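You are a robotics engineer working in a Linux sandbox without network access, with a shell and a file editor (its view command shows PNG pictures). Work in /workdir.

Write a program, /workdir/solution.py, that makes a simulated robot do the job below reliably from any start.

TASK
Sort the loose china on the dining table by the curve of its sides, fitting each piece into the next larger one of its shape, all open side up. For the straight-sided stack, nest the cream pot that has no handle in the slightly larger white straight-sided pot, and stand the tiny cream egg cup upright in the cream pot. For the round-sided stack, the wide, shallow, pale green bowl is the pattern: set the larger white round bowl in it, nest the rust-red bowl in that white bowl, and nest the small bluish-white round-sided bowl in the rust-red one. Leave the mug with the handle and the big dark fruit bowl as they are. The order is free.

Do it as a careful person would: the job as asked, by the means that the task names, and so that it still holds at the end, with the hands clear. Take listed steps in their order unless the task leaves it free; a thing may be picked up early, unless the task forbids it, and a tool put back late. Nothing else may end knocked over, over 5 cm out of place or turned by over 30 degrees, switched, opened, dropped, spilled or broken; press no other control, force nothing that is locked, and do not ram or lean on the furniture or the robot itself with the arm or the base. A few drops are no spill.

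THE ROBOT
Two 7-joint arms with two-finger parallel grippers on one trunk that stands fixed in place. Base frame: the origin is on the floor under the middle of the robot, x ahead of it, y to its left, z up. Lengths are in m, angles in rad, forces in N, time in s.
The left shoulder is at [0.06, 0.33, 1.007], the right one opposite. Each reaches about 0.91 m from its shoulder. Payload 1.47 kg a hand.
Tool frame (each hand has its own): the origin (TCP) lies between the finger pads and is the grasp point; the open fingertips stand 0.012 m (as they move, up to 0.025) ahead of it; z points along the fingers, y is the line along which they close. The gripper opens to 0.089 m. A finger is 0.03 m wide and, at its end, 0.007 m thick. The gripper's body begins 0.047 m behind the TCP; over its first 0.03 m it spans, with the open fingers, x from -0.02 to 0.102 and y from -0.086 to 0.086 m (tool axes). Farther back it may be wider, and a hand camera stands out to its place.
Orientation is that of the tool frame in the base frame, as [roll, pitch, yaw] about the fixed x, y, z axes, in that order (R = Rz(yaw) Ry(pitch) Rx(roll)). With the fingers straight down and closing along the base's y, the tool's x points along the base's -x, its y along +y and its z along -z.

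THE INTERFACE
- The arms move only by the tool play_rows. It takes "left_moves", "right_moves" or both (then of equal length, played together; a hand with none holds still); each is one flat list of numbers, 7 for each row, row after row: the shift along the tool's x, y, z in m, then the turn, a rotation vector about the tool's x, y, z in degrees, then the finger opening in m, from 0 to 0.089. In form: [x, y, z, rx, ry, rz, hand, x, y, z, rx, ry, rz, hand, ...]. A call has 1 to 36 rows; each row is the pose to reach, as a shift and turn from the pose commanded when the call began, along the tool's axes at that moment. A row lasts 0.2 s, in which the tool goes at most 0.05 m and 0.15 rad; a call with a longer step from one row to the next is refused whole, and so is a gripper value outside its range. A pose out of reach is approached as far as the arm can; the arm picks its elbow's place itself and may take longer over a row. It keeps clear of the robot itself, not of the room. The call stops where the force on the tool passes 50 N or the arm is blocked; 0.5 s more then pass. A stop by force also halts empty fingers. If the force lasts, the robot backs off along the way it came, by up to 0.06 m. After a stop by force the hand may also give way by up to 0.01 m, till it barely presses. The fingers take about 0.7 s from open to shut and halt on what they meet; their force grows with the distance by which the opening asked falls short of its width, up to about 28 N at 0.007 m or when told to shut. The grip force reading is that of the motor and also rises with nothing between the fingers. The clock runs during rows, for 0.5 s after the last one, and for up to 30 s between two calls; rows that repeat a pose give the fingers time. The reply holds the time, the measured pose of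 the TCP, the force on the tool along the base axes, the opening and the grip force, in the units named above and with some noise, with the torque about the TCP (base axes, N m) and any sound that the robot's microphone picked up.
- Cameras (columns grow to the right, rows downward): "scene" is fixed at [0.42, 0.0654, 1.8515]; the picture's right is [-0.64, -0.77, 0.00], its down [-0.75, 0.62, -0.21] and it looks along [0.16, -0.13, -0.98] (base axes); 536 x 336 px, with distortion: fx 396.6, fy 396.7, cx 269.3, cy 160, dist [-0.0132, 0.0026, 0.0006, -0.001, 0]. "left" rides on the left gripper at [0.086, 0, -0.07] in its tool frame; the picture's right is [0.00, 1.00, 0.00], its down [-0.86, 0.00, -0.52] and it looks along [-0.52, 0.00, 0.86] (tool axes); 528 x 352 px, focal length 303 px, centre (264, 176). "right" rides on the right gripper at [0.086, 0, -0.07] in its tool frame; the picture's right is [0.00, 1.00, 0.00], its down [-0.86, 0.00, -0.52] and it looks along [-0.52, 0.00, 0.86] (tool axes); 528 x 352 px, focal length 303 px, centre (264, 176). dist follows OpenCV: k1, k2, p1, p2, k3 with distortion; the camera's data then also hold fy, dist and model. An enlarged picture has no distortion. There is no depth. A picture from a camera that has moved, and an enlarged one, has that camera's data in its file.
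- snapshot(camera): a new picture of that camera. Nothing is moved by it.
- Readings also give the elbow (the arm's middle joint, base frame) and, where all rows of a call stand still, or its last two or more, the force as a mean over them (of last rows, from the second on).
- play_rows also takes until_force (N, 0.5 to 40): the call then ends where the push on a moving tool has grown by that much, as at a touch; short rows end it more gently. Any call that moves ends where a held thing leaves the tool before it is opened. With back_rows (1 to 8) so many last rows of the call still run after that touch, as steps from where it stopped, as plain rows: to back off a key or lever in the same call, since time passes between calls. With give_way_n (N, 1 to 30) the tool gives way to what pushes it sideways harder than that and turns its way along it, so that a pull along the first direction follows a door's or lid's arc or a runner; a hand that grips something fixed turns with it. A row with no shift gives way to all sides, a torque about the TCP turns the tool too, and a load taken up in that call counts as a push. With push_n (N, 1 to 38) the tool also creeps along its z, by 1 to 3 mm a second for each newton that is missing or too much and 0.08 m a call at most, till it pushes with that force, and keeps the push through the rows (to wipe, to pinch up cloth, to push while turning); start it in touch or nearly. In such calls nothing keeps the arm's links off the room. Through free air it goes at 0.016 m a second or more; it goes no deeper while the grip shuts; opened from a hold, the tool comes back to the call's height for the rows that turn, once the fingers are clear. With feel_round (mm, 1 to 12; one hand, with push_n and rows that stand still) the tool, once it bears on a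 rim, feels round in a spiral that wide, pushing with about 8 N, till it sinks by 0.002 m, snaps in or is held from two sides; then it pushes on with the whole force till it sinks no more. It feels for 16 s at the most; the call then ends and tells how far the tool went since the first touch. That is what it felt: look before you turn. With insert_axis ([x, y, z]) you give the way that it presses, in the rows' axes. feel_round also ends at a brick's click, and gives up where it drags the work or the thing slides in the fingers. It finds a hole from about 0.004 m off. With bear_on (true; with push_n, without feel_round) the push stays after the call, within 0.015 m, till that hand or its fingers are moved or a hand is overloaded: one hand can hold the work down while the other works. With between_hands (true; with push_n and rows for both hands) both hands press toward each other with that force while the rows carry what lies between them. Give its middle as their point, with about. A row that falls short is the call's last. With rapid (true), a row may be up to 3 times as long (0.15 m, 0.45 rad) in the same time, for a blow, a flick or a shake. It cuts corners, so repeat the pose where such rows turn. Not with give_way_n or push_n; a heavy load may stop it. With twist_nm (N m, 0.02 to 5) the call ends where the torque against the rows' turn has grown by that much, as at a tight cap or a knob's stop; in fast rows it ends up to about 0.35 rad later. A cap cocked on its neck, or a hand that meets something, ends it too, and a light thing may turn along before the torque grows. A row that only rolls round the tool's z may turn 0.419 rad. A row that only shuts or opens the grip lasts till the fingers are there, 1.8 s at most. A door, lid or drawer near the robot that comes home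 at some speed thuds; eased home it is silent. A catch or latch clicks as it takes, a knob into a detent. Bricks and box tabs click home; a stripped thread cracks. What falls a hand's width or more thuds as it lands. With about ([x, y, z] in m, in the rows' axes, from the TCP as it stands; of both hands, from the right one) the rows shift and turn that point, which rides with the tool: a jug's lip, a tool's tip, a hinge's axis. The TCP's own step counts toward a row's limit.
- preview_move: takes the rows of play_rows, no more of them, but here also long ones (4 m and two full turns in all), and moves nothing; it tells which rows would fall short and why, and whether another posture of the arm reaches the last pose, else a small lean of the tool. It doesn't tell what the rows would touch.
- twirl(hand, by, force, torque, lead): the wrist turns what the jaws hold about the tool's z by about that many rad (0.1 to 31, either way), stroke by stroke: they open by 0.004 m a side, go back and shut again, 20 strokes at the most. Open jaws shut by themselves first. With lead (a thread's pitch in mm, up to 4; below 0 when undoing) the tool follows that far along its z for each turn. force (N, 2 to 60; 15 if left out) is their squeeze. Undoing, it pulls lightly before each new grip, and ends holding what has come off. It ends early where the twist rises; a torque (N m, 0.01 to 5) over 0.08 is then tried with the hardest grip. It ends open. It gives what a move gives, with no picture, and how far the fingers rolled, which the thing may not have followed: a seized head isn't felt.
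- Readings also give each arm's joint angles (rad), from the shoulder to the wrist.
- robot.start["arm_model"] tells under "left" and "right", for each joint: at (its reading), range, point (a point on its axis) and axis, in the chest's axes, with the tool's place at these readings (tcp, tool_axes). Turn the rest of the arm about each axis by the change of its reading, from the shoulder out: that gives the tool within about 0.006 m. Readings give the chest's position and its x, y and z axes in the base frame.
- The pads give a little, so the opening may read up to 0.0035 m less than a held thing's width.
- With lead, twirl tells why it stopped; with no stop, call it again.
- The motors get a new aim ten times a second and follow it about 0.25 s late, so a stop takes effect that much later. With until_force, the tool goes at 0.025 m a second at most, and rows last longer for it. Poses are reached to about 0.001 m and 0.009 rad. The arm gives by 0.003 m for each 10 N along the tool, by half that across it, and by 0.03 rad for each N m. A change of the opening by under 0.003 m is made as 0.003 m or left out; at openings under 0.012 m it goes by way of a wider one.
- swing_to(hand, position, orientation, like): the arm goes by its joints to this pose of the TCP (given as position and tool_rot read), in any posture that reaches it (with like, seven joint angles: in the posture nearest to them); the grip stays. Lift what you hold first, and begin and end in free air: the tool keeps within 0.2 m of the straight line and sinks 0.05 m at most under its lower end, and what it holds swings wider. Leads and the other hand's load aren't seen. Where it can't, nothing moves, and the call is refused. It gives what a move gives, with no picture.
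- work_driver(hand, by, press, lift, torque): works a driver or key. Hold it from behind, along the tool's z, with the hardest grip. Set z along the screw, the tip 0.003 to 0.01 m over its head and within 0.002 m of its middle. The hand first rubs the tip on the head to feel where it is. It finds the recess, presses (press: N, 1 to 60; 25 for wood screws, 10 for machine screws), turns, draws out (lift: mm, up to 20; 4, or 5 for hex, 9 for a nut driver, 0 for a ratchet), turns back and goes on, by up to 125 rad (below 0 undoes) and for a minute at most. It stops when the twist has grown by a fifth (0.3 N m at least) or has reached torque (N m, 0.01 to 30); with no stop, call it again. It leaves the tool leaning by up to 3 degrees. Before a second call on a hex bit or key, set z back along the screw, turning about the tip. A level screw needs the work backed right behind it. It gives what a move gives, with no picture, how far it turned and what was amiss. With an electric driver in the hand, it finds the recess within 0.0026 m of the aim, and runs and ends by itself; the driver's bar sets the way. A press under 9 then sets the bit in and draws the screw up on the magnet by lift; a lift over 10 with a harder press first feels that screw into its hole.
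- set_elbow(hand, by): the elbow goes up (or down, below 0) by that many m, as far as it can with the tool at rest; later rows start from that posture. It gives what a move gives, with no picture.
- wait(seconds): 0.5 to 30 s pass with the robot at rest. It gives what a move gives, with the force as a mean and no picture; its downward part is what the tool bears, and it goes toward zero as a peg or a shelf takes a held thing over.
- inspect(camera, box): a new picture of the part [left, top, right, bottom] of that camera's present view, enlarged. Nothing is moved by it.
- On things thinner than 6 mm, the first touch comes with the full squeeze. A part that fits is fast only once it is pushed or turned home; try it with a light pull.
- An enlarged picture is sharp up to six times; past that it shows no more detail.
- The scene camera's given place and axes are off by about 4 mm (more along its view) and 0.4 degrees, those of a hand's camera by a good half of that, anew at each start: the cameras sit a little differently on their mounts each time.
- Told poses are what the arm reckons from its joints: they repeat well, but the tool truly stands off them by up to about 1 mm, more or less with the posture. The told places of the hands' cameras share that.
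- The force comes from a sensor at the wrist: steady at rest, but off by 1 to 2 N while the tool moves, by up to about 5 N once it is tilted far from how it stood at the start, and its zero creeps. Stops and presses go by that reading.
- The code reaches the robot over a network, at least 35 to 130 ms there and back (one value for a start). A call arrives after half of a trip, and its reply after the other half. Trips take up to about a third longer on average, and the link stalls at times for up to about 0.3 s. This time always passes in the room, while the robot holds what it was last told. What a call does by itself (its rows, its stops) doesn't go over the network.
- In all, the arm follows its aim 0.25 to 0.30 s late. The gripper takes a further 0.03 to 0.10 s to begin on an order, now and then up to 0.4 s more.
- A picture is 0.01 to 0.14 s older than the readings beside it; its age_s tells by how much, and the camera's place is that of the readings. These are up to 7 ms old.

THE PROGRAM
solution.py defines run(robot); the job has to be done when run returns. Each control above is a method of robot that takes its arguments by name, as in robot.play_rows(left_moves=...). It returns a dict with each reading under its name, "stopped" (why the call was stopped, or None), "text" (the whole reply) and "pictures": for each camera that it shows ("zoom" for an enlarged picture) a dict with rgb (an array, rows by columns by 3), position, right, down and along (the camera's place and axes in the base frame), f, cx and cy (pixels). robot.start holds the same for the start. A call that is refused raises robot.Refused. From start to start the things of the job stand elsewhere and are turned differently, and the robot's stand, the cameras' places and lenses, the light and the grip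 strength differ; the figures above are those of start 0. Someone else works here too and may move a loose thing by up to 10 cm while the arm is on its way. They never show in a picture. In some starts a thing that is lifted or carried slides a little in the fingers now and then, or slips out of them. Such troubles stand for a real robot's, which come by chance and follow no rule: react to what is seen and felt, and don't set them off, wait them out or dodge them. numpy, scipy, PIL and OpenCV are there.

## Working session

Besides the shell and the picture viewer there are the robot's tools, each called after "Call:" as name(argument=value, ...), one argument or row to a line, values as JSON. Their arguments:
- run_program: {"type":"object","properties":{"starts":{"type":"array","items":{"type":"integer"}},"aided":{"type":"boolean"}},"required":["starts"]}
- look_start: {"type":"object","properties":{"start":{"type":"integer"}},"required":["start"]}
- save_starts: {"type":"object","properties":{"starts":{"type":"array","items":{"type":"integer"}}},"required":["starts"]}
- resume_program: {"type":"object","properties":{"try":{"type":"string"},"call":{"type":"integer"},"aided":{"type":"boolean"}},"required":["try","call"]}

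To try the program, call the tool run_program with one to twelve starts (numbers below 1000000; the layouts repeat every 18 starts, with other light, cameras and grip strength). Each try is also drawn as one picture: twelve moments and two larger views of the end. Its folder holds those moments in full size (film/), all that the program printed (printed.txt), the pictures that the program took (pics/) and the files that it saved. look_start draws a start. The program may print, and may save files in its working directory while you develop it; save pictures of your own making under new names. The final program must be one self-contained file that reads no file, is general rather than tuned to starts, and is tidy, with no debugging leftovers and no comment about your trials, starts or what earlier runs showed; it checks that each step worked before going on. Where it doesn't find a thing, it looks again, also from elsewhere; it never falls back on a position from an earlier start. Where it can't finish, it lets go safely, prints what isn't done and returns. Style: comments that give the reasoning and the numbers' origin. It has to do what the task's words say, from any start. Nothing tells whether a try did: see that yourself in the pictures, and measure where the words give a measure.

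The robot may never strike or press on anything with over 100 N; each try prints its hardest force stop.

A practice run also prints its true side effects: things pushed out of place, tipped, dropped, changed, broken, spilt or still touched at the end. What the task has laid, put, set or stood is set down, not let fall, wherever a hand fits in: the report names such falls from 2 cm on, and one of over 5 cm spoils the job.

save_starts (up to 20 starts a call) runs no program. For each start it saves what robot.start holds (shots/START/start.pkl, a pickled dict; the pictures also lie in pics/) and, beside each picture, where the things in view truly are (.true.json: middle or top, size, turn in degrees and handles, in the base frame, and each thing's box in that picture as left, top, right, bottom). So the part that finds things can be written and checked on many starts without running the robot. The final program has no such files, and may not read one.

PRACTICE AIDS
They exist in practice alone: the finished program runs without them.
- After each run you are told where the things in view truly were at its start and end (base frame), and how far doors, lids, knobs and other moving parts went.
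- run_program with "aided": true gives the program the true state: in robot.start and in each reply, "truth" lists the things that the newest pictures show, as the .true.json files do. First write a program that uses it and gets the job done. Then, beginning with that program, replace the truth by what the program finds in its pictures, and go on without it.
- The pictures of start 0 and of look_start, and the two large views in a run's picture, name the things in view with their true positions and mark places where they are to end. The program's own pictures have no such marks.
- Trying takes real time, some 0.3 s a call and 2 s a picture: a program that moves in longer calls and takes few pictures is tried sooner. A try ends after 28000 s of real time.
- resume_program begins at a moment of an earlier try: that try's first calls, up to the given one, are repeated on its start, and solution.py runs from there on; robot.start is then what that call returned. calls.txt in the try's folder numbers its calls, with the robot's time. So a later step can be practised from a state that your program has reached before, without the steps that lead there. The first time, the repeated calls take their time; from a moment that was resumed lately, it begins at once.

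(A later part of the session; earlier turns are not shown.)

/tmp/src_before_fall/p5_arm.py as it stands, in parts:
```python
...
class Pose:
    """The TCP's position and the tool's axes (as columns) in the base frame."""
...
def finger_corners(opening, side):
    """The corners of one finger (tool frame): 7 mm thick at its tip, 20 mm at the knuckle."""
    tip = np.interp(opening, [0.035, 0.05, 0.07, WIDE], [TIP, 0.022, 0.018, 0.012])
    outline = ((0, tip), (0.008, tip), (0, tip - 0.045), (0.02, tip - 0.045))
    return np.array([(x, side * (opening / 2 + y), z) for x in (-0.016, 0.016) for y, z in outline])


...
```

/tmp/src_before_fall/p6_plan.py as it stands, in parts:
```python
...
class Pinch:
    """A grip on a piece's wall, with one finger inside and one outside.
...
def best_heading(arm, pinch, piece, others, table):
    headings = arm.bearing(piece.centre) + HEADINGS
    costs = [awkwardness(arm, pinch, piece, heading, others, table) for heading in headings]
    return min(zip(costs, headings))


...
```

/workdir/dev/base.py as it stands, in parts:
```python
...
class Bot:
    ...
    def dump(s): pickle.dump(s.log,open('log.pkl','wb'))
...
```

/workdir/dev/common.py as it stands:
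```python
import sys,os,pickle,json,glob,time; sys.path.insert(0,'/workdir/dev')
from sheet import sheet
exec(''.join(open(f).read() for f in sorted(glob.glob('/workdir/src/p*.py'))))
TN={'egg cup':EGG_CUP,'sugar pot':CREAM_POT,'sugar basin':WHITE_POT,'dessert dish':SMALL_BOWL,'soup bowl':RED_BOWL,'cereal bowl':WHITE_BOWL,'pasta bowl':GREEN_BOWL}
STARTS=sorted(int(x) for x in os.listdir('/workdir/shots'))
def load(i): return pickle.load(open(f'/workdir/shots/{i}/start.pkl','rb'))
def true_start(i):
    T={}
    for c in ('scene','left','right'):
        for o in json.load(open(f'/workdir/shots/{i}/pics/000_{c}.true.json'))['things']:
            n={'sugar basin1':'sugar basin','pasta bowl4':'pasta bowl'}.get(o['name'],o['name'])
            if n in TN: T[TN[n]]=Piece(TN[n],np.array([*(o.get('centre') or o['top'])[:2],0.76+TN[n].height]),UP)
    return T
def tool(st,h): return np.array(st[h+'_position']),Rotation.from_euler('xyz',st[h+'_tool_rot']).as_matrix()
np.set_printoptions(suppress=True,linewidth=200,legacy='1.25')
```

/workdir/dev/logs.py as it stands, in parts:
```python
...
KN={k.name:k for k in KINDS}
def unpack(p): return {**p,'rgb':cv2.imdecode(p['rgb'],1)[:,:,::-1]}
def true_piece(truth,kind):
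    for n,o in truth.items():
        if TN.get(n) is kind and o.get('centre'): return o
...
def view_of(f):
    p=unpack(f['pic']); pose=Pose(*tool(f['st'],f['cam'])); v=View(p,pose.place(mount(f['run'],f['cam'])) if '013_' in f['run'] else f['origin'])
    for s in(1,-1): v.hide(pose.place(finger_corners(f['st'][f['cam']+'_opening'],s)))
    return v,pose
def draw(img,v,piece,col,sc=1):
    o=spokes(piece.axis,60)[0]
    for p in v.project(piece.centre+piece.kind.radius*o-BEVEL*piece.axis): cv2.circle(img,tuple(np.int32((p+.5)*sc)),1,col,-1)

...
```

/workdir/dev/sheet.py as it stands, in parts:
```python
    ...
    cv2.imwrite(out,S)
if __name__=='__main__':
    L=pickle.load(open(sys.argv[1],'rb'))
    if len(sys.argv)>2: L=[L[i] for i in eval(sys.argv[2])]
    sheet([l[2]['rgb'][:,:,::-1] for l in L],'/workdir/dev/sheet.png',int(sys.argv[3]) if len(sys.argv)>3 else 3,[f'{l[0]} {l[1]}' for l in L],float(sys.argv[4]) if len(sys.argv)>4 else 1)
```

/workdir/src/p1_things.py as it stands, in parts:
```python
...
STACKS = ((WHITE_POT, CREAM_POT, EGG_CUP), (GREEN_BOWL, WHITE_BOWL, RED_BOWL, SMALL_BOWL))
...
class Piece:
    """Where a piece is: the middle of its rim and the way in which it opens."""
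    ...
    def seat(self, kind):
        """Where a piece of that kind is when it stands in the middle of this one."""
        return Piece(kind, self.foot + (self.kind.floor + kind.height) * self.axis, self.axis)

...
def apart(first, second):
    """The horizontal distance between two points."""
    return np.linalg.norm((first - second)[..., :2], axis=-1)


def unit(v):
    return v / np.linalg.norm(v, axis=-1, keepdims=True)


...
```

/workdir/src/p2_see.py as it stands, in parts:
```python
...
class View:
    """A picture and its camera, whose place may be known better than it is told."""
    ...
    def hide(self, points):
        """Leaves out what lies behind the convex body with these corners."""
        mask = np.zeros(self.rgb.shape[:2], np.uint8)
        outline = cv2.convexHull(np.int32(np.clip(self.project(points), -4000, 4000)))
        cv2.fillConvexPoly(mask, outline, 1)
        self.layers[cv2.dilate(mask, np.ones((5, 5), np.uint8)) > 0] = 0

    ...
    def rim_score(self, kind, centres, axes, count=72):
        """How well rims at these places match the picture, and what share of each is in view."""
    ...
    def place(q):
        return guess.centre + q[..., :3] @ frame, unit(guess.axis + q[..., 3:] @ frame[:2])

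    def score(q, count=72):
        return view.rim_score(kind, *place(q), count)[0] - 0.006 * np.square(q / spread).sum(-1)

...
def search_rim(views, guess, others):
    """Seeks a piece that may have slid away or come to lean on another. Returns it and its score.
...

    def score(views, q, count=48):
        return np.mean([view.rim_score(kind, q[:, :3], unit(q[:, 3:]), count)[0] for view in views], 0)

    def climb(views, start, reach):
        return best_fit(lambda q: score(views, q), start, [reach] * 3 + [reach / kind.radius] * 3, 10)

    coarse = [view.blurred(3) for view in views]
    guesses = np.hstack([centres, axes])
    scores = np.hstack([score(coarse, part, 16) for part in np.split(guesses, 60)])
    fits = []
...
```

```bash
cd /workdir && for s in 14 15 16 17; do echo "=== $s"; grep -E "DROP|Setback|SEARCH|Looking|The (left|right) arm|Traceback|PLAN" runs/016_start$s/printed.txt | sed -E "s/'size.*'tilt/'tilt/" | cut -c1-170 | awk '{k=$1 $3 $4 $5; c[k]++; if (c[k]<=4 || $1 ~ /DROP/) print}' | head -70; done
```

```text
=== 14
The right arm sets the cream pot in the white pot.
  PLAN right side -1 slant 5 pick 6 put -57 cost 2.3
  DROP cream pot at 0.018 of 0.090
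  DROPPED {'name': 'sugar pot', 'centre': [0.803, -0.162, 0.818], 'tilt': 53, 'foot_top_z': [0.768, 0.868]}
Setback: forced drop.
     SEARCH #44 cream pot at [ 0.809 -0.127  0.851] moved [18.1 26.8 35.7] tilt 62.7 score 0.67 err [-18.   33.3  20.1] true tilt 53 cpu 6
Setback: no arm can bring the cream pot to its place.
     SEARCH #60 cream pot at [ 0.826 -0.159  0.836] moved [ 16.4 -31.6 -14.9] tilt 52.9 score 0.65 err [ 1.1 -0.4  1.3] true tilt 53 cpu 6
Setback: no arm can bring the cream pot to its place.
     SEARCH #77 cream pot at [ 0.826 -0.159  0.833] moved [ 0.6  0.4 -2.5] tilt 52.4 score 0.68 err [ 1.8  0.  -1.4] true tilt 53 cpu 5
Setback: no arm can bring the cream pot to its place.
     SEARCH #94 cream pot at [ 0.826 -0.159  0.836] moved [-0.4 -0.2  2.4] tilt 52.6 score 0.66 err [ 1.3 -0.   1. ] true tilt 53 cpu 5
Setback: no arm can bring the cream pot to its place.
The left arm sets the white bowl in the pale green bowl.
  PLAN left side -1 slant 0 pick -127 put -130 cost 1.6
  DROP white bowl at 0.100 of 0.180
  DROPPED {'name': 'cereal bowl', 'centre': [0.715, -0.053, 0.801], 'tilt': 30, 'foot_top_z': [0.727, 0.876]}
Setback: forced drop.
     SEARCH #350 white bowl at [ 0.706 -0.065  0.825] moved [-2.3 -0.9  9.2] tilt 30.0 score 0.74 err [ 0.2 -0.8  0.2] true tilt 30 cpu 6
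The left arm sets the white bowl in the pale green bowl.
  PLAN left side 1 slant 0 pick 9 put 60 cost 1.0
The left arm sets the rust-red bowl in the white bowl.
  PLAN left side 1 slant 0 pick 21 put 70 cost 0.9
  DROP rust-red bowl at 0.035 of 0.145
  DROPPED {'name': 'soup bowl', 'centre': [0.808, 0.063, 0.805], 'tilt': 0, 'foot_top_z': [0.774, 0.835]}
Setback: forced drop.
     SEARCH #413 rust-red bowl at [0.809 0.063 0.835] moved [-3.8 -3.4 12.3] tilt 1.0 score 0.69 err [ 1.1  0.2 -0.7] true tilt 0 cpu 6
  PLAN right side 1 slant 0 pick 72 put 25 cost 0.4
  PLAN left side -1 slant 0 pick -64 put -120 cost 1.0
Setback: the small bluish-white bowl is not where it was.
  PLAN left side 1 slant 0 pick -29 put 60 cost 1.0
  DROP small bluish-white bowl at 0.108 of 0.125
  DROPPED {'name': 'dessert dish', 'centre': [0.697, -0.022, 0.793], 'tilt': 35, 'foot_top_z': [0.731, 0.855]}
Setback: forced drop.
     SEARCH #507 small bluish-white bowl at [ 0.684 -0.029  0.813] moved [-4.1 -7.3  6.9] tilt 35.6 score 0.69 err [-1.3 -0.5  1.1] true tilt 35 cpu 6
Setback: the left arm falls short of its aim.
     SEARCH #541 small bluish-white bowl at [ 0.683 -0.029  0.811] moved [-1.3 -3.   4.5] tilt 18.2 score 0.68 err [0.  0.4 0.6] true tilt 17 cpu 6
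  PLAN left side -1 slant 0 pick -100 put -100 cost 1.7
Setback: the fingers missed the cream pot.
Setback: the cream pot is not where it was.
Setback: the fingers missed the cream pot.
Setback: the fingers missed the cream pot.
Setback: the cream pot is not where it was.
=== 15
The left arm sets the cream pot in the white pot.
  PLAN left side 1 slant 20 pick -51 put 16 cost 3.5
  DROP cream pot at 0.074 of 0.090
  DROPPED {'name': 'sugar pot', 'centre': [0.716, -0.018, 0.788], 'tilt': 0, 'foot_top_z': [0.76, 0.815]}
Setback: forced drop.
     SEARCH #49 cream pot at [ 0.716 -0.017  0.819] moved [-1.1  0.4  4.2] tilt 2.9 score 0.63 err [-1.2  0.8  3.2] true tilt 0 cpu 5
The right arm sets the cream pot in the white pot.
  PLAN right side 1 slant 25 pick 26 put 44 cost 4.0
The left arm sets the egg cup in the cream pot.
  PLAN left side -1 slant 25 pick 29 put -33 cost 4.1
  DROP egg cup at 0.057 of 0.064
  DROPPED {'name': 'egg cup', 'centre': [0.661, 0.061, 0.784], 'tilt': 180, 'foot_top_z': [0.76, 0.808]}
Setback: forced drop.
     SEARCH #116 egg cup at [0.797 0.042 0.804] moved [42.7  3.3 -3.5] tilt 47.1 score 0.57 err [132.2  -2.1   4.1] true tilt 180 cpu 5
The right arm sets the egg cup in the cream pot.
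  PLAN right side 1 slant 25 pick 37 put 45 cost 7.2
Setback: the egg cup is not where it was.
     SEARCH #138 egg cup at [ 0.758 -0.004  0.809] moved [-38.9 -45.7   4.3] tilt 83.5 score 0.63 err [ 73.1 -65.7  22. ] true tilt 180 cpu 6
Setback: no arm can bring the egg cup to its place.
     SEARCH #155 egg cup at [0.841 0.053 0.803] moved [83.1 57.4 -5.5] tilt 50.8 score 0.63 err [165.3 -18.9   4.1] true tilt 180 cpu 6
Setback: no arm can bring the egg cup to its place.
     SEARCH #173 egg cup at [0.775 0.005 0.847] moved [-66.1 -48.8  43.4] tilt 66.9 score 0.56 err [135.7 -52.4  53.2] true tilt 180 cpu 5
  PLAN left side 1 slant 30 pick 26 put -3 cost 7.3
Setback: the left arm falls short of its aim.
Setback: no arm can bring the egg cup to its place.
  PLAN left side -1 slant 35 pick -71 put -63 cost 8.9
Setback: the egg cup is not where it was.
Setback: the egg cup is not where it was.
Setback: no arm can bring the egg cup to its place.
  PLAN right side -1 slant 30 pick -3 put 14 cost 8.3
Setback: the right arm falls short of its aim.
Setback: the right arm falls short of its aim.
  DROP white bowl at 0.052 of 0.180
  DROPPED {'name': 'cereal bowl', 'centre': [0.776, 0.188, 0.802], 'tilt': 14, 'foot_top_z': [0.758, 0.847]}
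Setback: forced drop.
     SEARCH #428 white bowl at [0.782 0.193 0.83 ] moved [-0.1 -0.9 14.4] tilt 13.9 score 0.75 err [0.1 2.  0.5] true tilt 14 cpu 5
  PLAN left side -1 slant 0 pick -71 put -69 cost 0.7
  DROP rust-red bowl at 0.071 of 0.145
  DROPPED {'name': 'soup bowl', 'centre': [0.817, 0.209, 0.805], 'tilt': 0, 'foot_top_z': [0.774, 0.835]}
Setback: forced drop.
     SEARCH #491 rust-red bowl at [0.815 0.212 0.834] moved [-1.4  0.5 10.1] tilt 5.1 score 0.76 err [ 0.2  1.  -1.3] true tilt 0 cpu 6
  DROP small bluish-white bowl at 0.092 of 0.125
  DROPPED {'name': 'dessert dish', 'centre': [0.717, 0.098, 0.791], 'tilt': 26, 'foot_top_z': [0.743, 0.84]}
     SEARCH #567 small bluish-white bowl at [0.711 0.092 0.813] moved [1.  2.9 9.1] tilt 26.1 score 0.72 err [0.3 1.6 1.7] true tilt 26 cpu 6
Setback: the egg cup is not where it was.
=== 16
The right arm sets the cream pot in the white pot.
  PLAN right side -1 slant 5 pick 32 put -52 cost 1.8
  DROP cream pot at 0.054 of 0.090
  DROPPED {'name': 'sugar pot', 'centre': [0.681, -0.061, 0.796], 'tilt': 85, 'foot_top_z': [0.74, 0.852]}
Setback: forced drop.
     SEARCH #47 cream pot at [ 0.881 -0.519  0.816] moved [0. 0. 0.] tilt 0.8 score 0.00 err [ 199.9 -459.    -8. ] true tilt 85 cpu 6
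Looking for the cream pot from elsewhere.
Setback: the cream pot is not to be seen.
     SEARCH #104 cream pot at [ 0.881 -0.519  0.816] moved [0. 0. 0.] tilt 0.7 score 0.00 err [ 199.9 -459.    -7.8] true tilt 85 cpu 5
Looking for the cream pot from elsewhere.
Setback: the cream pot is not to be seen.
     SEARCH #161 cream pot at [ 0.881 -0.519  0.816] moved [0. 0. 0.] tilt 0.8 score 0.00 err [ 199.9 -458.9   -7.8] true tilt 85 cpu 6
Looking for the cream pot from elsewhere.
Setback: the cream pot is not to be seen.
     SEARCH #217 cream pot at [ 0.881 -0.519  0.816] moved [0. 0. 0.] tilt 0.8 score 0.00 err [ 199.9 -459.    -7.9] true tilt 85 cpu 5
Looking for the cream pot from elsewhere.
Setback: the cream pot is not to be seen.
The left arm sets the white bowl in the pale green bowl.
  PLAN left side 1 slant 0 pick 35 put 54 cost 0.6
  DROP white bowl at 0.139 of 0.180
  DROPPED {'name': 'cereal bowl', 'centre': [0.698, 0.028, 0.844], 'tilt': 1, 'foot_top_z': [0.814, 0.874]}
Setback: forced drop.
     SEARCH #1036 white bowl at [ 0.657 -0.223  0.817] moved [ 0.2  1.9 -0.1] tilt 0.9 score 0.72 err [ 0.3 -0.7  1.5] true tilt 0 cpu 7
The left arm sets the white bowl in the pale green bowl.
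  PLAN left side -1 slant 0 pick -133 put -76 cost 0.8
The left arm sets the rust-red bowl in the white bowl.
  PLAN left side -1 slant 0 pick -12 put -116 cost 0.6
Setback: the rust-red bowl slides in the fingers.
  PLAN left side 1 slant 0 pick 28 put 74 cost 0.8
  DROP rust-red bowl at 0.036 of 0.145
  DROPPED {'name': 'soup bowl', 'centre': [0.809, 0.111, 0.805], 'tilt': 0, 'foot_top_z': [0.774, 0.835]}
Setback: forced drop.
     SEARCH #1133 rust-red bowl at [0.804 0.112 0.836] moved [-8.8 -5.  12.7] tilt 7.1 score 0.75 err [-1.3 -0.4  0.6] true tilt 0 cpu 7
  PLAN right side 1 slant 0 pick 73 put 21 cost 0.2
  PLAN left side 1 slant 0 pick 1 put 64 cost 0.6
  DROP small bluish-white bowl at 0.088 of 0.125
  DROPPED {'name': 'dessert dish', 'centre': [0.675, 0.063, 0.792], 'tilt': 30, 'foot_top_z': [0.745, 0.839]}
Setback: forced drop.
     SEARCH #1213 small bluish-white bowl at [0.771 0.114 0.851] moved [107.   57.   45.4] tilt 46.2 score 0.76 err [112.8  49.5  43.2] true tilt 30 cpu 6
Setback: no arm can bring the small bluish-white bowl to its place.
     SEARCH #1238 small bluish-white bowl at [0.772 0.115 0.853] moved [105.9  54.3  47.4] tilt 42.6 score 0.73 err [112.3  51.   44.1] true tilt 30 cpu 6
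Setback: no arm can bring the small bluish-white bowl to its place.
     SEARCH #1263 small bluish-white bowl at [0.771 0.113 0.851] moved [105.3  51.8  45.4] tilt 45.2 score 0.74 err [112.7  49.5  42.8] true tilt 30 cpu 6
Setback: no arm can bring the small bluish-white bowl to its place.
     SEARCH #1288 small bluish-white bowl at [0.773 0.117 0.851] moved [106.5  55.8  46. ] tilt 44.2 score 0.74 err [113.5  51.2  42.5] true tilt 30 cpu 6
Setback: no arm can bring the small bluish-white bowl to its place.
  PLAN right side -1 slant 15 pick 40 put -2 cost 2.8
  DROP egg cup at 0.061 of 0.064
  DROPPED {'name': 'egg cup', 'centre': [0.744, -0.142, 0.787], 'tilt': 10, 'foot_top_z': [0.758, 0.816]}
     SEARCH #1621 egg cup at [ 0.742 -0.145  0.812] moved [-3.7  3.7  3.7] tilt 13.3 score 0.64 err [-2.4  2.8  1.4] true tilt 10 cpu 7
=== 17
The right arm sets the cream pot in the white pot.
  PLAN right side -1 slant 0 pick 23 put -68 cost 0.5
  DROP cream pot at 0.050 of 0.090
  DROPPED {'name': 'sugar pot', 'centre': [0.603, -0.115, 0.799], 'tilt': 164, 'foot_top_z': [0.759, 0.838]}
Setback: forced drop.
     SEARCH #47 cream pot at [ 0.868 -0.622  0.815] moved [0. 0. 0.] tilt 1.1 score 0.00 err [ 265.1 -507.6  -11.2] true tilt 164 cpu 6
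Looking for the cream pot from elsewhere.
Setback: the cream pot is not to be seen.
     SEARCH #106 cream pot at [ 0.868 -0.622  0.815] moved [0. 0. 0.] tilt 1.1 score 0.00 err [ 265.1 -507.5  -11.1] true tilt 164 cpu 5
Looking for the cream pot from elsewhere.
Setback: the cream pot is not to be seen.
     SEARCH #164 cream pot at [ 0.868 -0.622  0.815] moved [0. 0. 0.] tilt 0.7 score 0.00 err [ 264.9 -507.5  -11.4] true tilt 164 cpu 5
Looking for the cream pot from elsewhere.
Setback: the cream pot is not to be seen.
     SEARCH #222 cream pot at [ 0.868 -0.622  0.815] moved [0. 0. 0.] tilt 0.7 score 0.00 err [ 264.9 -507.5  -11.4] true tilt 164 cpu 5
Looking for the cream pot from elsewhere.
Setback: the cream pot is not to be seen.
The right arm sets the cream pot in the white pot.
  PLAN right side 1 slant 15 pick 11 put 22 cost 3.4
The right arm sets the white bowl in the pale green bowl.
  PLAN right side 1 slant 0 pick -34 put 114 cost 1.1
  DROP white bowl at 0.059 of 0.180
  DROPPED {'name': 'cereal bowl', 'centre': [0.579, -0.28, 0.788], 'tilt': 0, 'foot_top_z': [0.76, 0.816]}
Setback: forced drop.
     SEARCH #1036 white bowl at [ 0.781 -0.008  0.831] moved [ 3.2 -0.9 12.7] tilt 13.5 score 0.73 err [196.3 269.4  16.2] true tilt 0 cpu 6
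The left arm sets the white bowl in the pale green bowl.
  PLAN left side -1 slant 10 pick -75 put -103 cost 3.1
  PLAN left side 1 slant 0 pick -64 put 67 cost 1.1
  DROP rust-red bowl at 0.041 of 0.145
  DROPPED {'name': 'soup bowl', 'centre': [0.555, 0.105, 0.791], 'tilt': 0, 'foot_top_z': [0.76, 0.821]}
Setback: forced drop.
     SEARCH #1101 rust-red bowl at [0.805 0.017 0.842] moved [32.3 -7.7 21.3] tilt 29.3 score 0.65 err [235.9 -82.5  24.7] true tilt 0 cpu 6
Setback: no arm can bring the rust-red bowl to its place.
     SEARCH #1117 rust-red bowl at [0.804 0.016 0.842] moved [-0.1 -1.  -0.7] tilt 29.2 score 0.66 err [235.7 -83.9  23.9] true tilt 0 cpu 7
Setback: no arm can bring the rust-red bowl to its place.
     SEARCH #1133 rust-red bowl at [0.804 0.016 0.843] moved [-0.4  0.   1.7] tilt 29.9 score 0.65 err [234.9 -84.   25.8] true tilt 0 cpu 7
Setback: no arm can bring the rust-red bowl to its place.
     SEARCH #1149 rust-red bowl at [0.804 0.016 0.843] moved [ 0.3  0.3 -0.7] tilt 29.4 score 0.66 err [235.4 -83.8  25. ] true tilt 0 cpu 6
Setback: no arm can bring the rust-red bowl to its place.
```

```bash
cd /workdir/dev && cat > t_collect.py <<'EOF'
from logs import *
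# collects the searches of runs into a small file
out=[]
for run in sorted(glob.glob('/workdir/runs/'+sys.argv[1]+'*')):
    L=pickle.load(open(run+'/log.pkl','rb')); st={}; snaps=[]; seen={}
    for l in L:
        if l['call']=='search':
            o=true_piece(l['truth'],KN[l['kind']]); key=(l['kind'],tuple(o['centre']),o['tilt'],tuple(np.round(l['guess'][0]/0.05)))
            seen[key]=seen.get(key,0)+1
            if seen[key]<=1: out.append({**l,'run':run,'snaps':snaps[-2:]})
        elif l['call']!='fit':
            st.update({a:b for a,b in l['rep'].items() if a!='pictures'})
            if l['call']=='snapshot' and l['args']['camera']!='scene':
                cam=l['args']['camera']; snaps.append(dict(pic=l['rep']['pictures'][cam],cam=cam,st={a:b for a,b in st.items() if a.startswith(cam)}))
pickle.dump(out,open(sys.argv[2],'wb')); print(len(out))
for i,l in enumerate(out):
    o=true_piece(l['truth'],KN[l['kind']]); k=KN[l['kind']]; c,a=l['fit']
    print(i,l['run'][-2:],l['n'],l['kind'][:9],'true',o['centre'],o['tilt'],'guess off',round(float(apart(l['guess'][0],np.array(o['centre']))),3),'err',round(float(np.linalg.norm(c-a*k.height/2-o['centre'])),3),'score',round(l['score'],2))
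EOF
python3 t_collect.py 016 searches.pkl
```

```text
53
0 14 44 cream pot true [0.803, -0.162, 0.818] 53 guess off 0.014 err 0.043 score 0.67
1 14 60 cream pot true [0.803, -0.162, 0.818] 53 guess off 0.035 err 0.002 score 0.65
2 14 77 cream pot true [0.803, -0.162, 0.818] 53 guess off 0.023 err 0.002 score 0.68
3 14 350 white bow true [0.715, -0.053, 0.801] 30 guess off 0.012 err 0.001 score 0.74
4 14 413 rust-red  true [0.808, 0.063, 0.805] 0 guess off 0.006 err 0.001 score 0.69
5 14 507 small blu true [0.697, -0.022, 0.793] 35 guess off 0.009 err 0.002 score 0.69
6 14 541 small blu true [0.689, -0.025, 0.789] 17 guess off 0.004 err 0.001 score 0.68
7 14 607 cream pot true [0.803, -0.162, 0.818] 53 guess off 0.222 err 0.2 score 0.6
8 14 621 cream pot true [0.803, -0.162, 0.818] 53 guess off 0.203 err 0.22 score 0.45
9 14 660 cream pot true [0.803, -0.162, 0.818] 53 guess off 0.207 err 0.22 score 0.45
10 14 720 cream pot true [0.803, -0.162, 0.818] 53 guess off 0.264 err 0.256 score 0.61
11 14 739 cream pot true [0.803, -0.162, 0.818] 53 guess off 0.266 err 0.219 score 0.57
12 14 792 cream pot true [0.803, -0.162, 0.818] 53 guess off 0.18 err 0.25 score 0.6
13 14 812 cream pot true [0.803, -0.162, 0.818] 53 guess off 0.253 err 0.181 score 0.5
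14 14 843 cream pot true [0.803, -0.162, 0.818] 53 guess off 0.198 err 0.213 score 0.49
15 14 867 cream pot true [0.803, -0.162, 0.818] 53 guess off 0.206 err 0.205 score 0.54
16 15 49 cream pot true [0.716, -0.018, 0.788] 0 guess off 0.002 err 0.004 score 0.63
17 15 116 egg cup true [0.661, 0.061, 0.784] 180 guess off 0.096 err 0.132 score 0.57
18 15 138 egg cup true [0.661, 0.061, 0.784] 180 guess off 0.137 err 0.101 score 0.63
19 15 155 egg cup true [0.661, 0.061, 0.784] 180 guess off 0.117 err 0.166 score 0.63
20 15 173 egg cup true [0.661, 0.061, 0.784] 180 guess off 0.18 err 0.155 score 0.56
21 15 200 egg cup true [0.661, 0.061, 0.784] 180 guess off 0.127 err 0.171 score 0.59
22 15 217 egg cup true [0.661, 0.061, 0.784] 180 guess off 0.186 err 0.158 score 0.54
23 15 268 egg cup true [0.675, 0.077, 0.784] 180 guess off 0.12 err 0.163 score 0.63
24 15 287 egg cup true [0.675, 0.077, 0.784] 180 guess off 0.176 err 0.081 score 0.58
25 15 305 egg cup true [0.675, 0.077, 0.784] 180 guess off 0.105 err 0.102 score 0.57
26 15 322 egg cup true [0.675, 0.077, 0.784] 180 guess off 0.118 err 0.088 score 0.5
27 15 363 egg cup true [0.675, 0.077, 0.784] 180 guess off 0.126 err 0.229 score 0.58
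28 15 380 egg cup true [0.675, 0.077, 0.784] 180 guess off 0.247 err 0.257 score 0.63
29 15 428 white bow true [0.776, 0.188, 0.802] 14 guess off 0.009 err 0.002 score 0.75
30 15 491 rust-red  true [0.817, 0.209, 0.805] 0 guess off 0.002 err 0.002 score 0.76
31 15 567 small blu true [0.717, 0.098, 0.791] 26 guess off 0.012 err 0.002 score 0.72
32 15 609 egg cup true [0.649, 0.047, 0.784] 180 guess off 0.312 err 0.211 score 0.64
33 15 629 egg cup true [0.649, 0.047, 0.784] 180 guess off 0.197 err 0.263 score 0.7
34 15 661 egg cup true [0.649, 0.047, 0.784] 180 guess off 0.182 err 0.192 score 0.64
35 15 691 egg cup true [0.649, 0.047, 0.784] 180 guess off 0.217 err 0.306 score 0.65
36 15 706 egg cup true [0.649, 0.047, 0.784] 180 guess off 0.325 err 0.269 score 0.68
37 15 721 egg cup true [0.649, 0.047, 0.784] 180 guess off 0.283 err 0.271 score 0.66
38 15 752 egg cup true [0.649, 0.047, 0.784] 180 guess off 0.226 err 0.221 score 0.58
39 15 767 egg cup true [0.649, 0.047, 0.784] 180 guess off 0.218 err 0.152 score 0.66
40 15 785 egg cup true [0.649, 0.047, 0.784] 180 guess off 0.136 err 0.224 score 0.55
41 15 836 egg cup true [0.649, 0.047, 0.784] 180 guess off 0.301 err 0.275 score 0.66
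42 16 47 cream pot true [0.681, -0.06, 0.796] 85 guess off 0.5 err 0.501 score 0
43 16 1036 white bow true [0.657, -0.222, 0.788] 0 guess off 0.003 err 0.002 score 0.72
44 16 1133 rust-red  true [0.809, 0.111, 0.805] 0 guess off 0.007 err 0.002 score 0.75
45 16 1213 small blu true [0.675, 0.063, 0.792] 30 guess off 0.012 err 0.13 score 0.76
46 16 1538 cream pot true [0.742, -0.013, 0.788] 0 guess off 0.0 err 0.003 score 0.67
47 16 1576 cream pot true [0.788, -0.091, 0.793] 0 guess off 0.434 err 0.435 score 0
48 16 1621 egg cup true [0.744, -0.142, 0.787] 10 guess off 0.007 err 0.004 score 0.64
49 17 47 cream pot true [0.603, -0.115, 0.799] 164 guess off 0.572 err 0.573 score 0
50 17 1036 white bow true [0.579, -0.28, 0.788] 0 guess off 0.338 err 0.334 score 0.73
51 17 1101 rust-red  true [0.555, 0.105, 0.791] 0 guess off 0.232 err 0.251 score 0.65
52 17 1117 rust-red  true [0.555, 0.105, 0.791] 0 guess off 0.265 err 0.251 score 0.66
```

```bash
cd /workdir/dev && cat sheet.py && cat > t_sshow.py <<'EOF'
from logs import *
S=pickle.load(open('searches.pkl','rb'))
def views_of(l):
    out=[]
    for s,o in zip(l['snaps'],l['origins']):
        pose=Pose(*tool(s['st'],s['cam'])); v=View(unpack(s['pic']),o)
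        for side in(1,-1): v.hide(pose.place(finger_corners(s['st'][s['cam']+'_opening'],side)))
        out.append(v)
    return out
if __name__=='__main__':
    ims=[]
    for i in map(int,sys.argv[1].split(',')):
        l=S[i]
        for v in views_of(l):
            im=np.uint8(v.rgb).copy(); draw(im,v,Piece(KN[l['kind']],*l['fit']),(255,0,255)); cv2.putText(im,str(i),(5,20),0,.7,(255,0,0),2); ims.append(im)
    rows=[np.hstack(ims[i:i+4]+[ims[0]*0]*(4-len(ims[i:i+4]))) for i in range(0,len(ims),4)]
    cv2.imwrite('sheet.png',cv2.resize(np.vstack(rows),None,fx=.8,fy=.8,interpolation=cv2.INTER_AREA)[:,:,::-1])
EOF
python3 t_sshow.py 0,17,45,42,51,49
```

```text
import sys,cv2,numpy as np,pickle
def sheet(ims,out,cols=3,labels=None,scale=1.0):
    ims=[cv2.resize(i,None,fx=scale,fy=scale,interpolation=cv2.INTER_AREA if scale<1 else cv2.INTER_CUBIC) if scale!=1 else i.copy() for i in ims]
    H=max(i.shape[0] for i in ims);W=max(i.shape[1] for i in ims)
    rows=(len(ims)+cols-1)//cols; S=np.zeros((H*rows,W*cols,3),np.uint8)
    for k,i in enumerate(ims):
        i=np.ascontiguousarray(i)
        if labels: cv2.putText(i,str(labels[k]),(4,16),0,0.55,(0,0,0),3); cv2.putText(i,str(labels[k]),(4,16),0,0.55,(0,255,255),1)
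        S[k//cols*H:k//cols*H+i.shape[0],k%cols*W:k%cols*W+i.shape[1]]=i
    cv2.imwrite(out,S)
if __name__=='__main__':
    L=pickle.load(open(sys.argv[1],'rb'))
    if len(sys.argv)>2: L=[L[i] for i in eval(sys.argv[2])]
    sheet([l[2]['rgb'][:,:,::-1] for l in L],'/workdir/dev/sheet.png',int(sys.argv[3]) if len(sys.argv)>3 else 3,[f'{l[0]} {l[1]}' for l in L],float(sys.argv[4]) if len(sys.argv)>4 else 1)
```

View /workdir/dev/sheet.png

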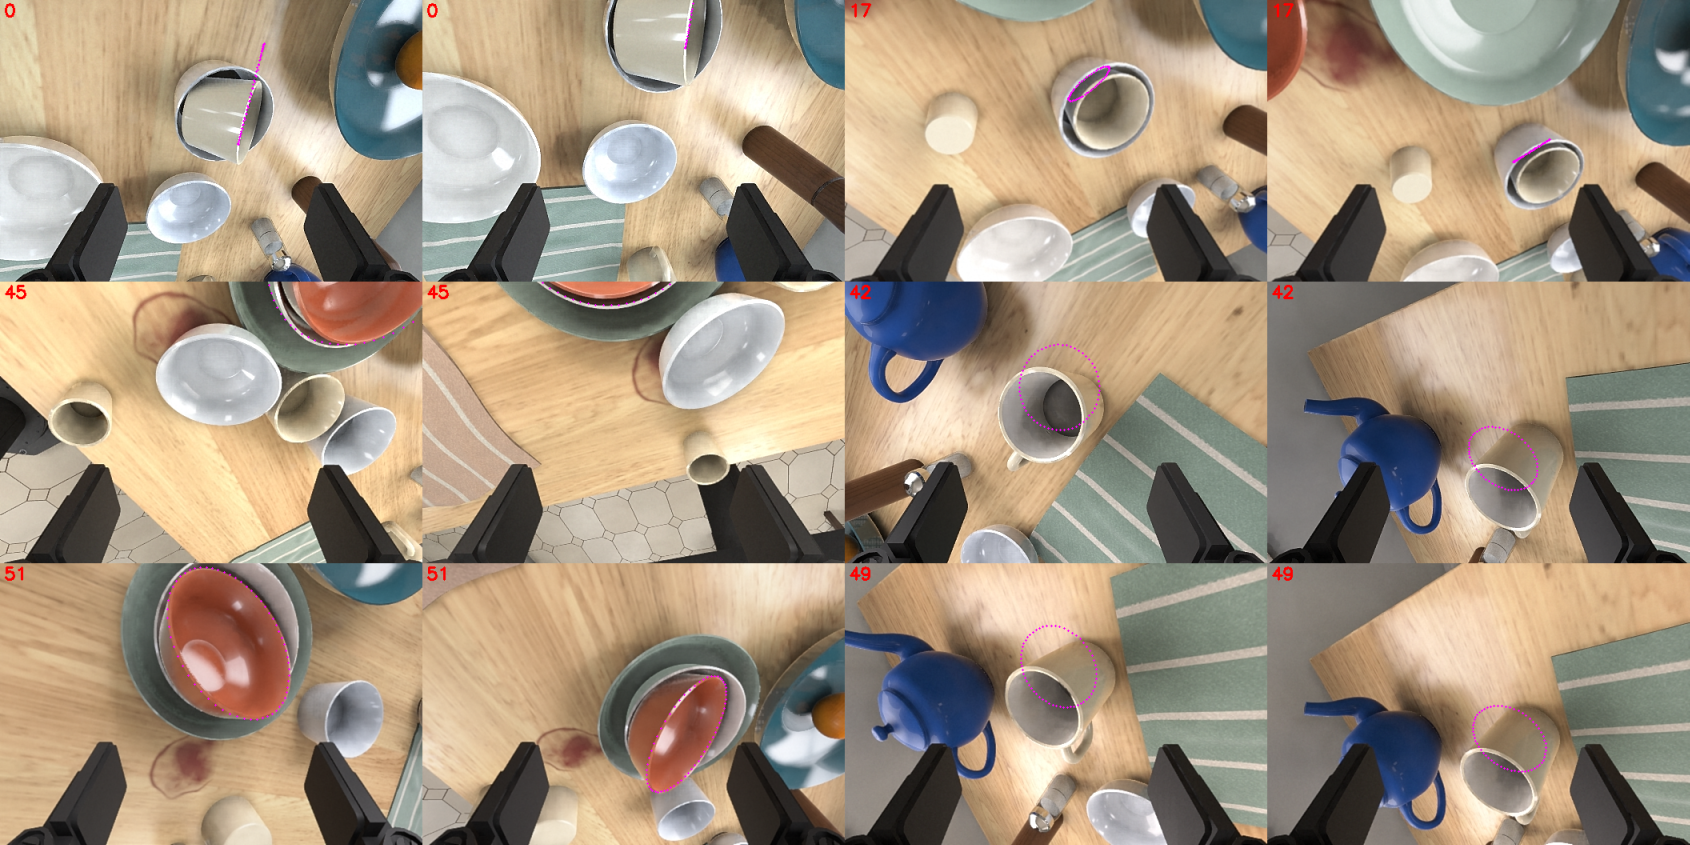

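```bash
cd /workdir && python3 - <<'EOF'
s=open('src/p2_see.py').read()
old=s[s.index('    def score(views, q, count=48):'):s.index('    def climb(views')]
new='''    def score(views, q, count=48):
        total = 0
        for view in views:      # a rim half hidden or seen edge-on would match any stretch of edge
            value, seen = view.rim_score(kind, q[:, :3], unit(q[:, 3:]), count)
            facing = (unit(q[:, 3:]) * unit(view.origin - q[:, :3])).sum(1)
            total += value * np.minimum(seen / 0.7, 1) * np.clip(facing / 0.4, 0, 1)
        return total / len(views)

'''
open('src/p2_see.py','w').write(s.replace(old,new))
EOF
cd dev && cat > t_search.py <<'EOF'
from t_sshow import *
from multiprocessing import Pool
def one(i):
    l=S[i]; k=KN[l['kind']]; o=true_piece(l['truth'],k)
    others=[Piece(KN[n],c,a) for n,c,a in l['others']]
    p,s=search_rim(views_of(l),Piece(k,*l['guess']),others)
    return f"{i} {k.name[:5]} tilt {o['tilt']} goff {apart(l['guess'][0],np.array(o['centre'])):.3f} err {np.linalg.norm(p.centre-p.axis*k.height/2-o['centre'])*1e3:.0f} t{p.tilt:.0f} s{s:.2f}"
idx=eval(sys.argv[1]) if len(sys.argv)>1 else range(len(S))
with Pool(2) as P:
    for r in P.imap(one,idx): print(r,flush=True)
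EOF
OMP_NUM_THREADS=1 python3 t_search.py "[0,1,2,3,4,5,6,7,10,12,16,17,18,19,23,28,29,30,31,33,36,39,42,43,44,45,46,48,50,51]"
cat > t_lean.py <<'EOF'
from t_sshow import *
class A(Arm):
    def __init__(s,name): s.name=name; s.sign=1 if name=='left' else -1; s.shoulder=np.array([0.06,s.sign*.33,1.007])
class T(Table):
    def cluttered(s,p): return np.zeros(p.shape[:-1])
arms=[A('left'),A('right')]
for i in (1,3,5,6,29,31,48,50,51):
    l=S[i]; k=KN[l['kind']]; t=T(); t.pieces={KN[n]:Piece(KN[n],c,a) for n,c,a in l['others']}
    st=[s for s in STACKS if k in s][0]; host=t.pieces[st[st.index(k)-1]]; goal=host.seat(k); piece=Piece(k,*l['fit'])
    others=t.others(k); beside=[o for o in others if apart(o.centre,goal.centre)>o.kind.radius]; row=[]
    for slant in range(-30,61,10):
        best=(np.inf,np.inf)
        for arm in arms:
            for side in(1,-1):
                p=Pinch(k,side,np.radians(slant)); a=best_heading(arm,p,piece,others,t)[0]; b=best_heading(arm,p,goal,beside,t)[0]
                best=min(best,(a+b,a))
        row.append(f"{slant}:{best[0]:.1f}/{best[1]:.1f}")
    print(i,k.name[:5],piece.centre.round(2),piece.axis.round(2),' '.join(row))
EOF
python3 t_lean.py
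```

```text
0 cream tilt 53 goff 0.014 err 16 t28 s0.50
1 cream tilt 53 goff 0.035 err 5 t49 s0.59
2 cream tilt 53 goff 0.023 err 3 t52 s0.65
3 white tilt 30 goff 0.012 err 1 t30 s0.68
4 rust- tilt 0 goff 0.006 err 1 t1 s0.69
5 small tilt 35 goff 0.009 err 2 t35 s0.66
6 small tilt 17 goff 0.004 err 1 t17 s0.64
7 cream tilt 53 goff 0.222 err 233 t26 s0.50
10 cream tilt 53 goff 0.264 err 256 t38 s0.60
12 cream tilt 53 goff 0.180 err 251 t50 s0.55
16 cream tilt 0 goff 0.002 err 1 t3 s0.59
17 egg c tilt 180 goff 0.096 err 155 t98 s0.47
18 egg c tilt 180 goff 0.137 err 144 t62 s0.47
19 egg c tilt 180 goff 0.117 err 157 t62 s0.45
23 egg c tilt 180 goff 0.120 err 156 t64 s0.45
28 egg c tilt 180 goff 0.247 err 154 t15 s0.46
29 white tilt 14 goff 0.009 err 2 t14 s0.75
30 rust- tilt 0 goff 0.002 err 2 t5 s0.73
31 small tilt 26 goff 0.012 err 2 t26 s0.72
33 egg c tilt 180 goff 0.197 err 262 t40 s0.39
36 egg c tilt 180 goff 0.325 err 272 t57 s0.44
39 egg c tilt 180 goff 0.218 err 264 t48 s0.41
42 cream tilt 85 goff 0.500 err 501 t1 s0.00
43 white tilt 0 goff 0.003 err 2 t1 s0.72
44 rust- tilt 0 goff 0.007 err 1 t9 s0.69
45 small tilt 30 goff 0.012 err 0 t30 s0.67
46 cream tilt 0 goff 0.000 err 3 t1 s0.63
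48 egg c tilt 10 goff 0.007 err 4 t17 s0.61
50 white tilt 0 goff 0.338 err 334 t13 s0.66
51 rust- tilt 0 goff 0.232 err 251 t29 s0.61
1 cream [ 0.83 -0.16  0.84] [0.79 0.12 0.6 ] -30:inf/inf -20:inf/inf -10:inf/inf 0:inf/inf 10:inf/inf 20:inf/inf 30:inf/inf 40:inf/inf 50:inf/inf 60:inf/inf
3 white [ 0.71 -0.06  0.83] [-0.31 -0.39  0.87] -30:0.6/0.2 -20:0.5/0.2 -10:0.5/0.2 0:0.4/0.1 10:0.3/0.1 20:0.2/0.0 30:0.5/0.1 40:0.4/0.1 50:0.7/0.1 60:0.6/0.1
5 small [ 0.68 -0.03  0.81] [-0.52 -0.26  0.81] -30:0.5/0.2 -20:0.6/0.2 -10:1.2/0.6 0:0.8/0.0 10:0.6/0.1 20:0.3/0.2 30:0.4/0.2 40:0.5/0.2 50:0.7/0.4 60:0.8/0.5
6 small [ 0.68 -0.03  0.81] [-0.24 -0.19  0.95] -30:0.7/0.3 -20:0.5/0.2 -10:0.8/0.2 0:0.9/0.2 10:0.8/0.4 20:0.5/0.4 30:0.5/0.4 40:0.6/0.3 50:0.7/0.3 60:0.7/0.4
29 white [0.78 0.19 0.83] [0.21 0.12 0.97] -30:2.6/2.4 -20:1.9/1.7 -10:1.2/1.0 0:0.7/0.5 10:0.5/0.3 20:0.5/0.5 30:1.3/0.9 40:1.8/1.4 50:2.5/2.1 60:2.7/2.3
31 small [0.71 0.09 0.81] [-0.27 -0.35  0.9 ] -30:0.5/0.2 -20:0.5/0.2 -10:0.5/0.2 0:0.5/0.3 10:0.7/0.5 20:0.4/0.3 30:0.5/0.3 40:0.6/0.3 50:0.6/0.3 60:0.6/0.3
48 egg c [ 0.74 -0.14  0.81] [ 0.01 -0.23  0.97] -30:inf/0.3 -20:inf/0.3 -10:inf/0.3 0:inf/0.2 10:inf/0.0 20:inf/0.0 30:inf/0.2 40:1.0/0.2 50:0.9/0.2 60:1.2/0.2
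50 white [ 0.78 -0.01  0.83] [0.21 0.1  0.97] -30:2.1/1.7 -20:2.1/1.7 -10:2.6/2.2 0:2.8/2.3 10:1.6/1.3 20:0.9/0.7 30:0.7/0.4 40:1.1/0.8 50:1.3/1.0 60:1.6/1.1
51 rust- [0.8  0.02 0.84] [ 0.45 -0.19  0.87] -30:inf/inf -20:inf/inf -10:inf/inf 0:inf/inf 10:inf/inf 20:inf/inf 30:inf/inf 40:inf/inf 50:0.9/0.6 60:0.7/0.4
```

```bash
cd /workdir/dev && cat > t_s2.py <<'EOF'
from t_sshow import *
from multiprocessing import Pool
def one(i):
    l=S[i]; k=KN[l['kind']]; others=[Piece(KN[n],c,a) for n,c,a in l['others']]; V=views_of(l)
    p,s=search_rim(V,Piece(k,*l['guess']),others); ims=[]
    for v in V:
        im=np.uint8(v.rgb).copy(); draw(im,v,p,(255,0,255)); cv2.putText(im,f'{i} {s:.2f}',(5,20),0,.7,(255,0,0),2); ims.append(im)
    return ims
with Pool(2) as P: ims=sum(P.map(one,eval(sys.argv[1])),[])
rows=[np.hstack(ims[i:i+4]+[ims[0]*0]*(4-len(ims[i:i+4]))) for i in range(0,len(ims),4)]
cv2.imwrite('sheet.png',cv2.resize(np.vstack(rows),None,fx=.7,fy=.7,interpolation=cv2.INTER_AREA)[:,:,::-1])
EOF
OMP_NUM_THREADS=1 python3 t_s2.py "[10,12,7,18,44,48]"
```

```text
(no output)
```

View /workdir/dev/sheet.png

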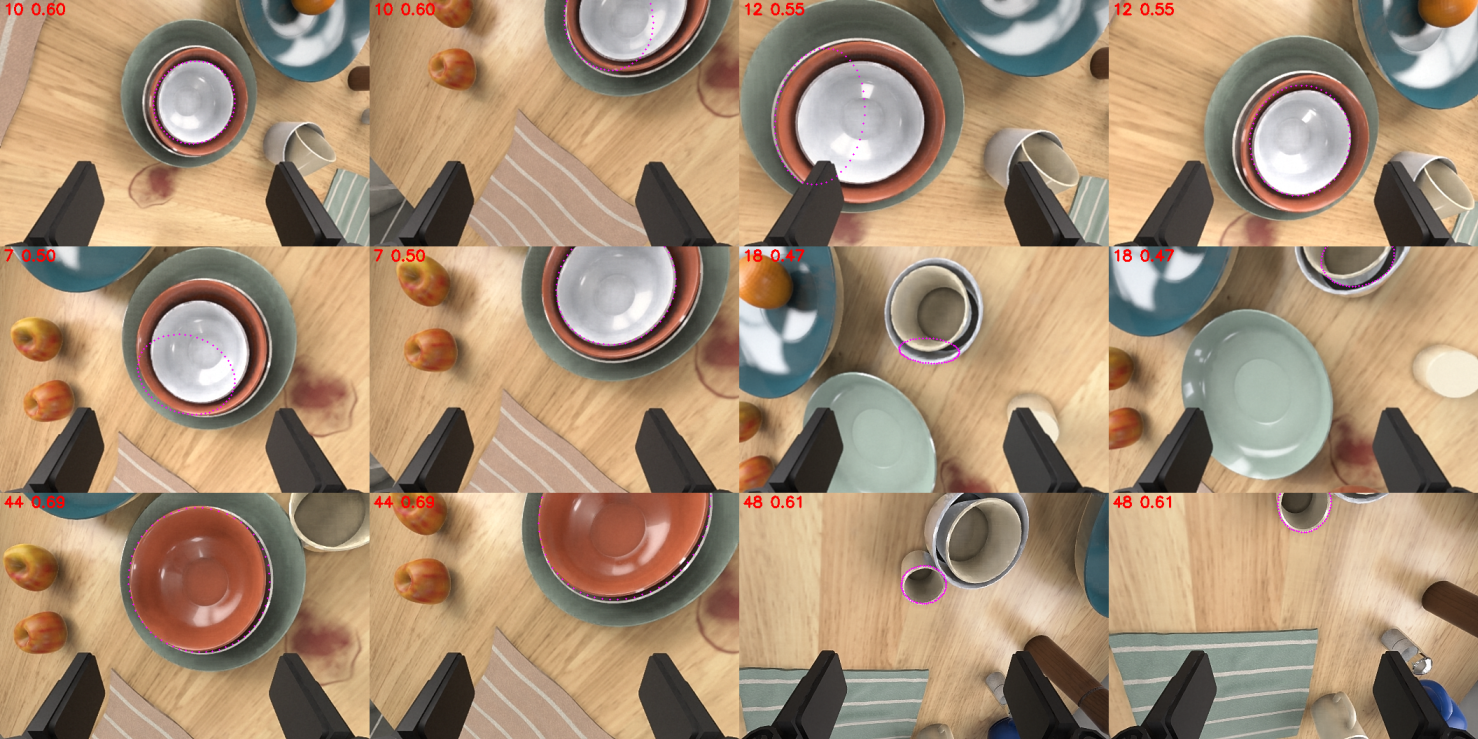

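```bash
cd /workdir && python3 - <<'EOF'
def sub(path, old, new):
    s=open(path).read(); assert s.count(old)==1,(path,old,s.count(old)); open(path,'w').write(s.replace(old,new))
sub('src/p2_see.py','''        total = 0
        for view in views:      # a rim half hidden or seen edge-on would match any stretch of edge
            value, seen = view.rim_score(kind, q[:, :3], unit(q[:, 3:]), count)
            facing = (unit(q[:, 3:]) * unit(view.origin - q[:, :3])).sum(1)
            total += value * np.minimum(seen / 0.7, 1) * np.clip(facing / 0.4, 0, 1)
        return total / len(views)
''','''        values = []
        for view in views:      # a rim half hidden or seen edge-on would match any stretch of edge
            value, seen = view.rim_score(kind, q[:, :3], unit(q[:, 3:]), count)
            facing = (unit(q[:, 3:]) * unit(view.origin - q[:, :3])).sum(1)
            values.append(value * np.minimum(seen / 0.6, 1) * np.clip(facing / 0.4, 0, 1))
        return (np.min(values, 0) * 2 + np.max(values, 0)) / 3
''')
EOF
cd dev; OMP_NUM_THREADS=1 python3 t_search.py "[0,1,2,3,4,5,6,7,10,12,16,17,18,19,23,28,29,30,31,36,44,45,46,48,50,51]"
```

```text
0 cream tilt 53 goff 0.014 err 7 t59 s0.49
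1 cream tilt 53 goff 0.035 err 5 t48 s0.57
2 cream tilt 53 goff 0.023 err 3 t52 s0.65
3 white tilt 30 goff 0.012 err 1 t30 s0.73
4 rust- tilt 0 goff 0.006 err 1 t1 s0.69
5 small tilt 35 goff 0.009 err 2 t36 s0.68
6 small tilt 17 goff 0.004 err 2 t19 s0.68
7 cream tilt 53 goff 0.222 err 227 t41 s0.44
10 cream tilt 53 goff 0.264 err 242 t32 s0.56
12 cream tilt 53 goff 0.180 err 236 t45 s0.48
16 cream tilt 0 goff 0.002 err 4 t3 s0.62
17 egg c tilt 180 goff 0.096 err 150 t76 s0.44
18 egg c tilt 180 goff 0.137 err 151 t62 s0.45
19 egg c tilt 180 goff 0.117 err 157 t63 s0.42
23 egg c tilt 180 goff 0.120 err 156 t60 s0.43
28 egg c tilt 180 goff 0.247 err 155 t23 s0.45
29 white tilt 14 goff 0.009 err 2 t14 s0.75
30 rust- tilt 0 goff 0.002 err 2 t5 s0.75
31 small tilt 26 goff 0.012 err 2 t26 s0.71
36 egg c tilt 180 goff 0.325 err 273 t57 s0.44
44 rust- tilt 0 goff 0.007 err 1 t3 s0.74
45 small tilt 30 goff 0.012 err 0 t30 s0.67
46 cream tilt 0 goff 0.000 err 2 t1 s0.66
48 egg c tilt 10 goff 0.007 err 4 t14 s0.64
50 white tilt 0 goff 0.338 err 334 t14 s0.70
51 rust- tilt 0 goff 0.232 err 251 t29 s0.59
```

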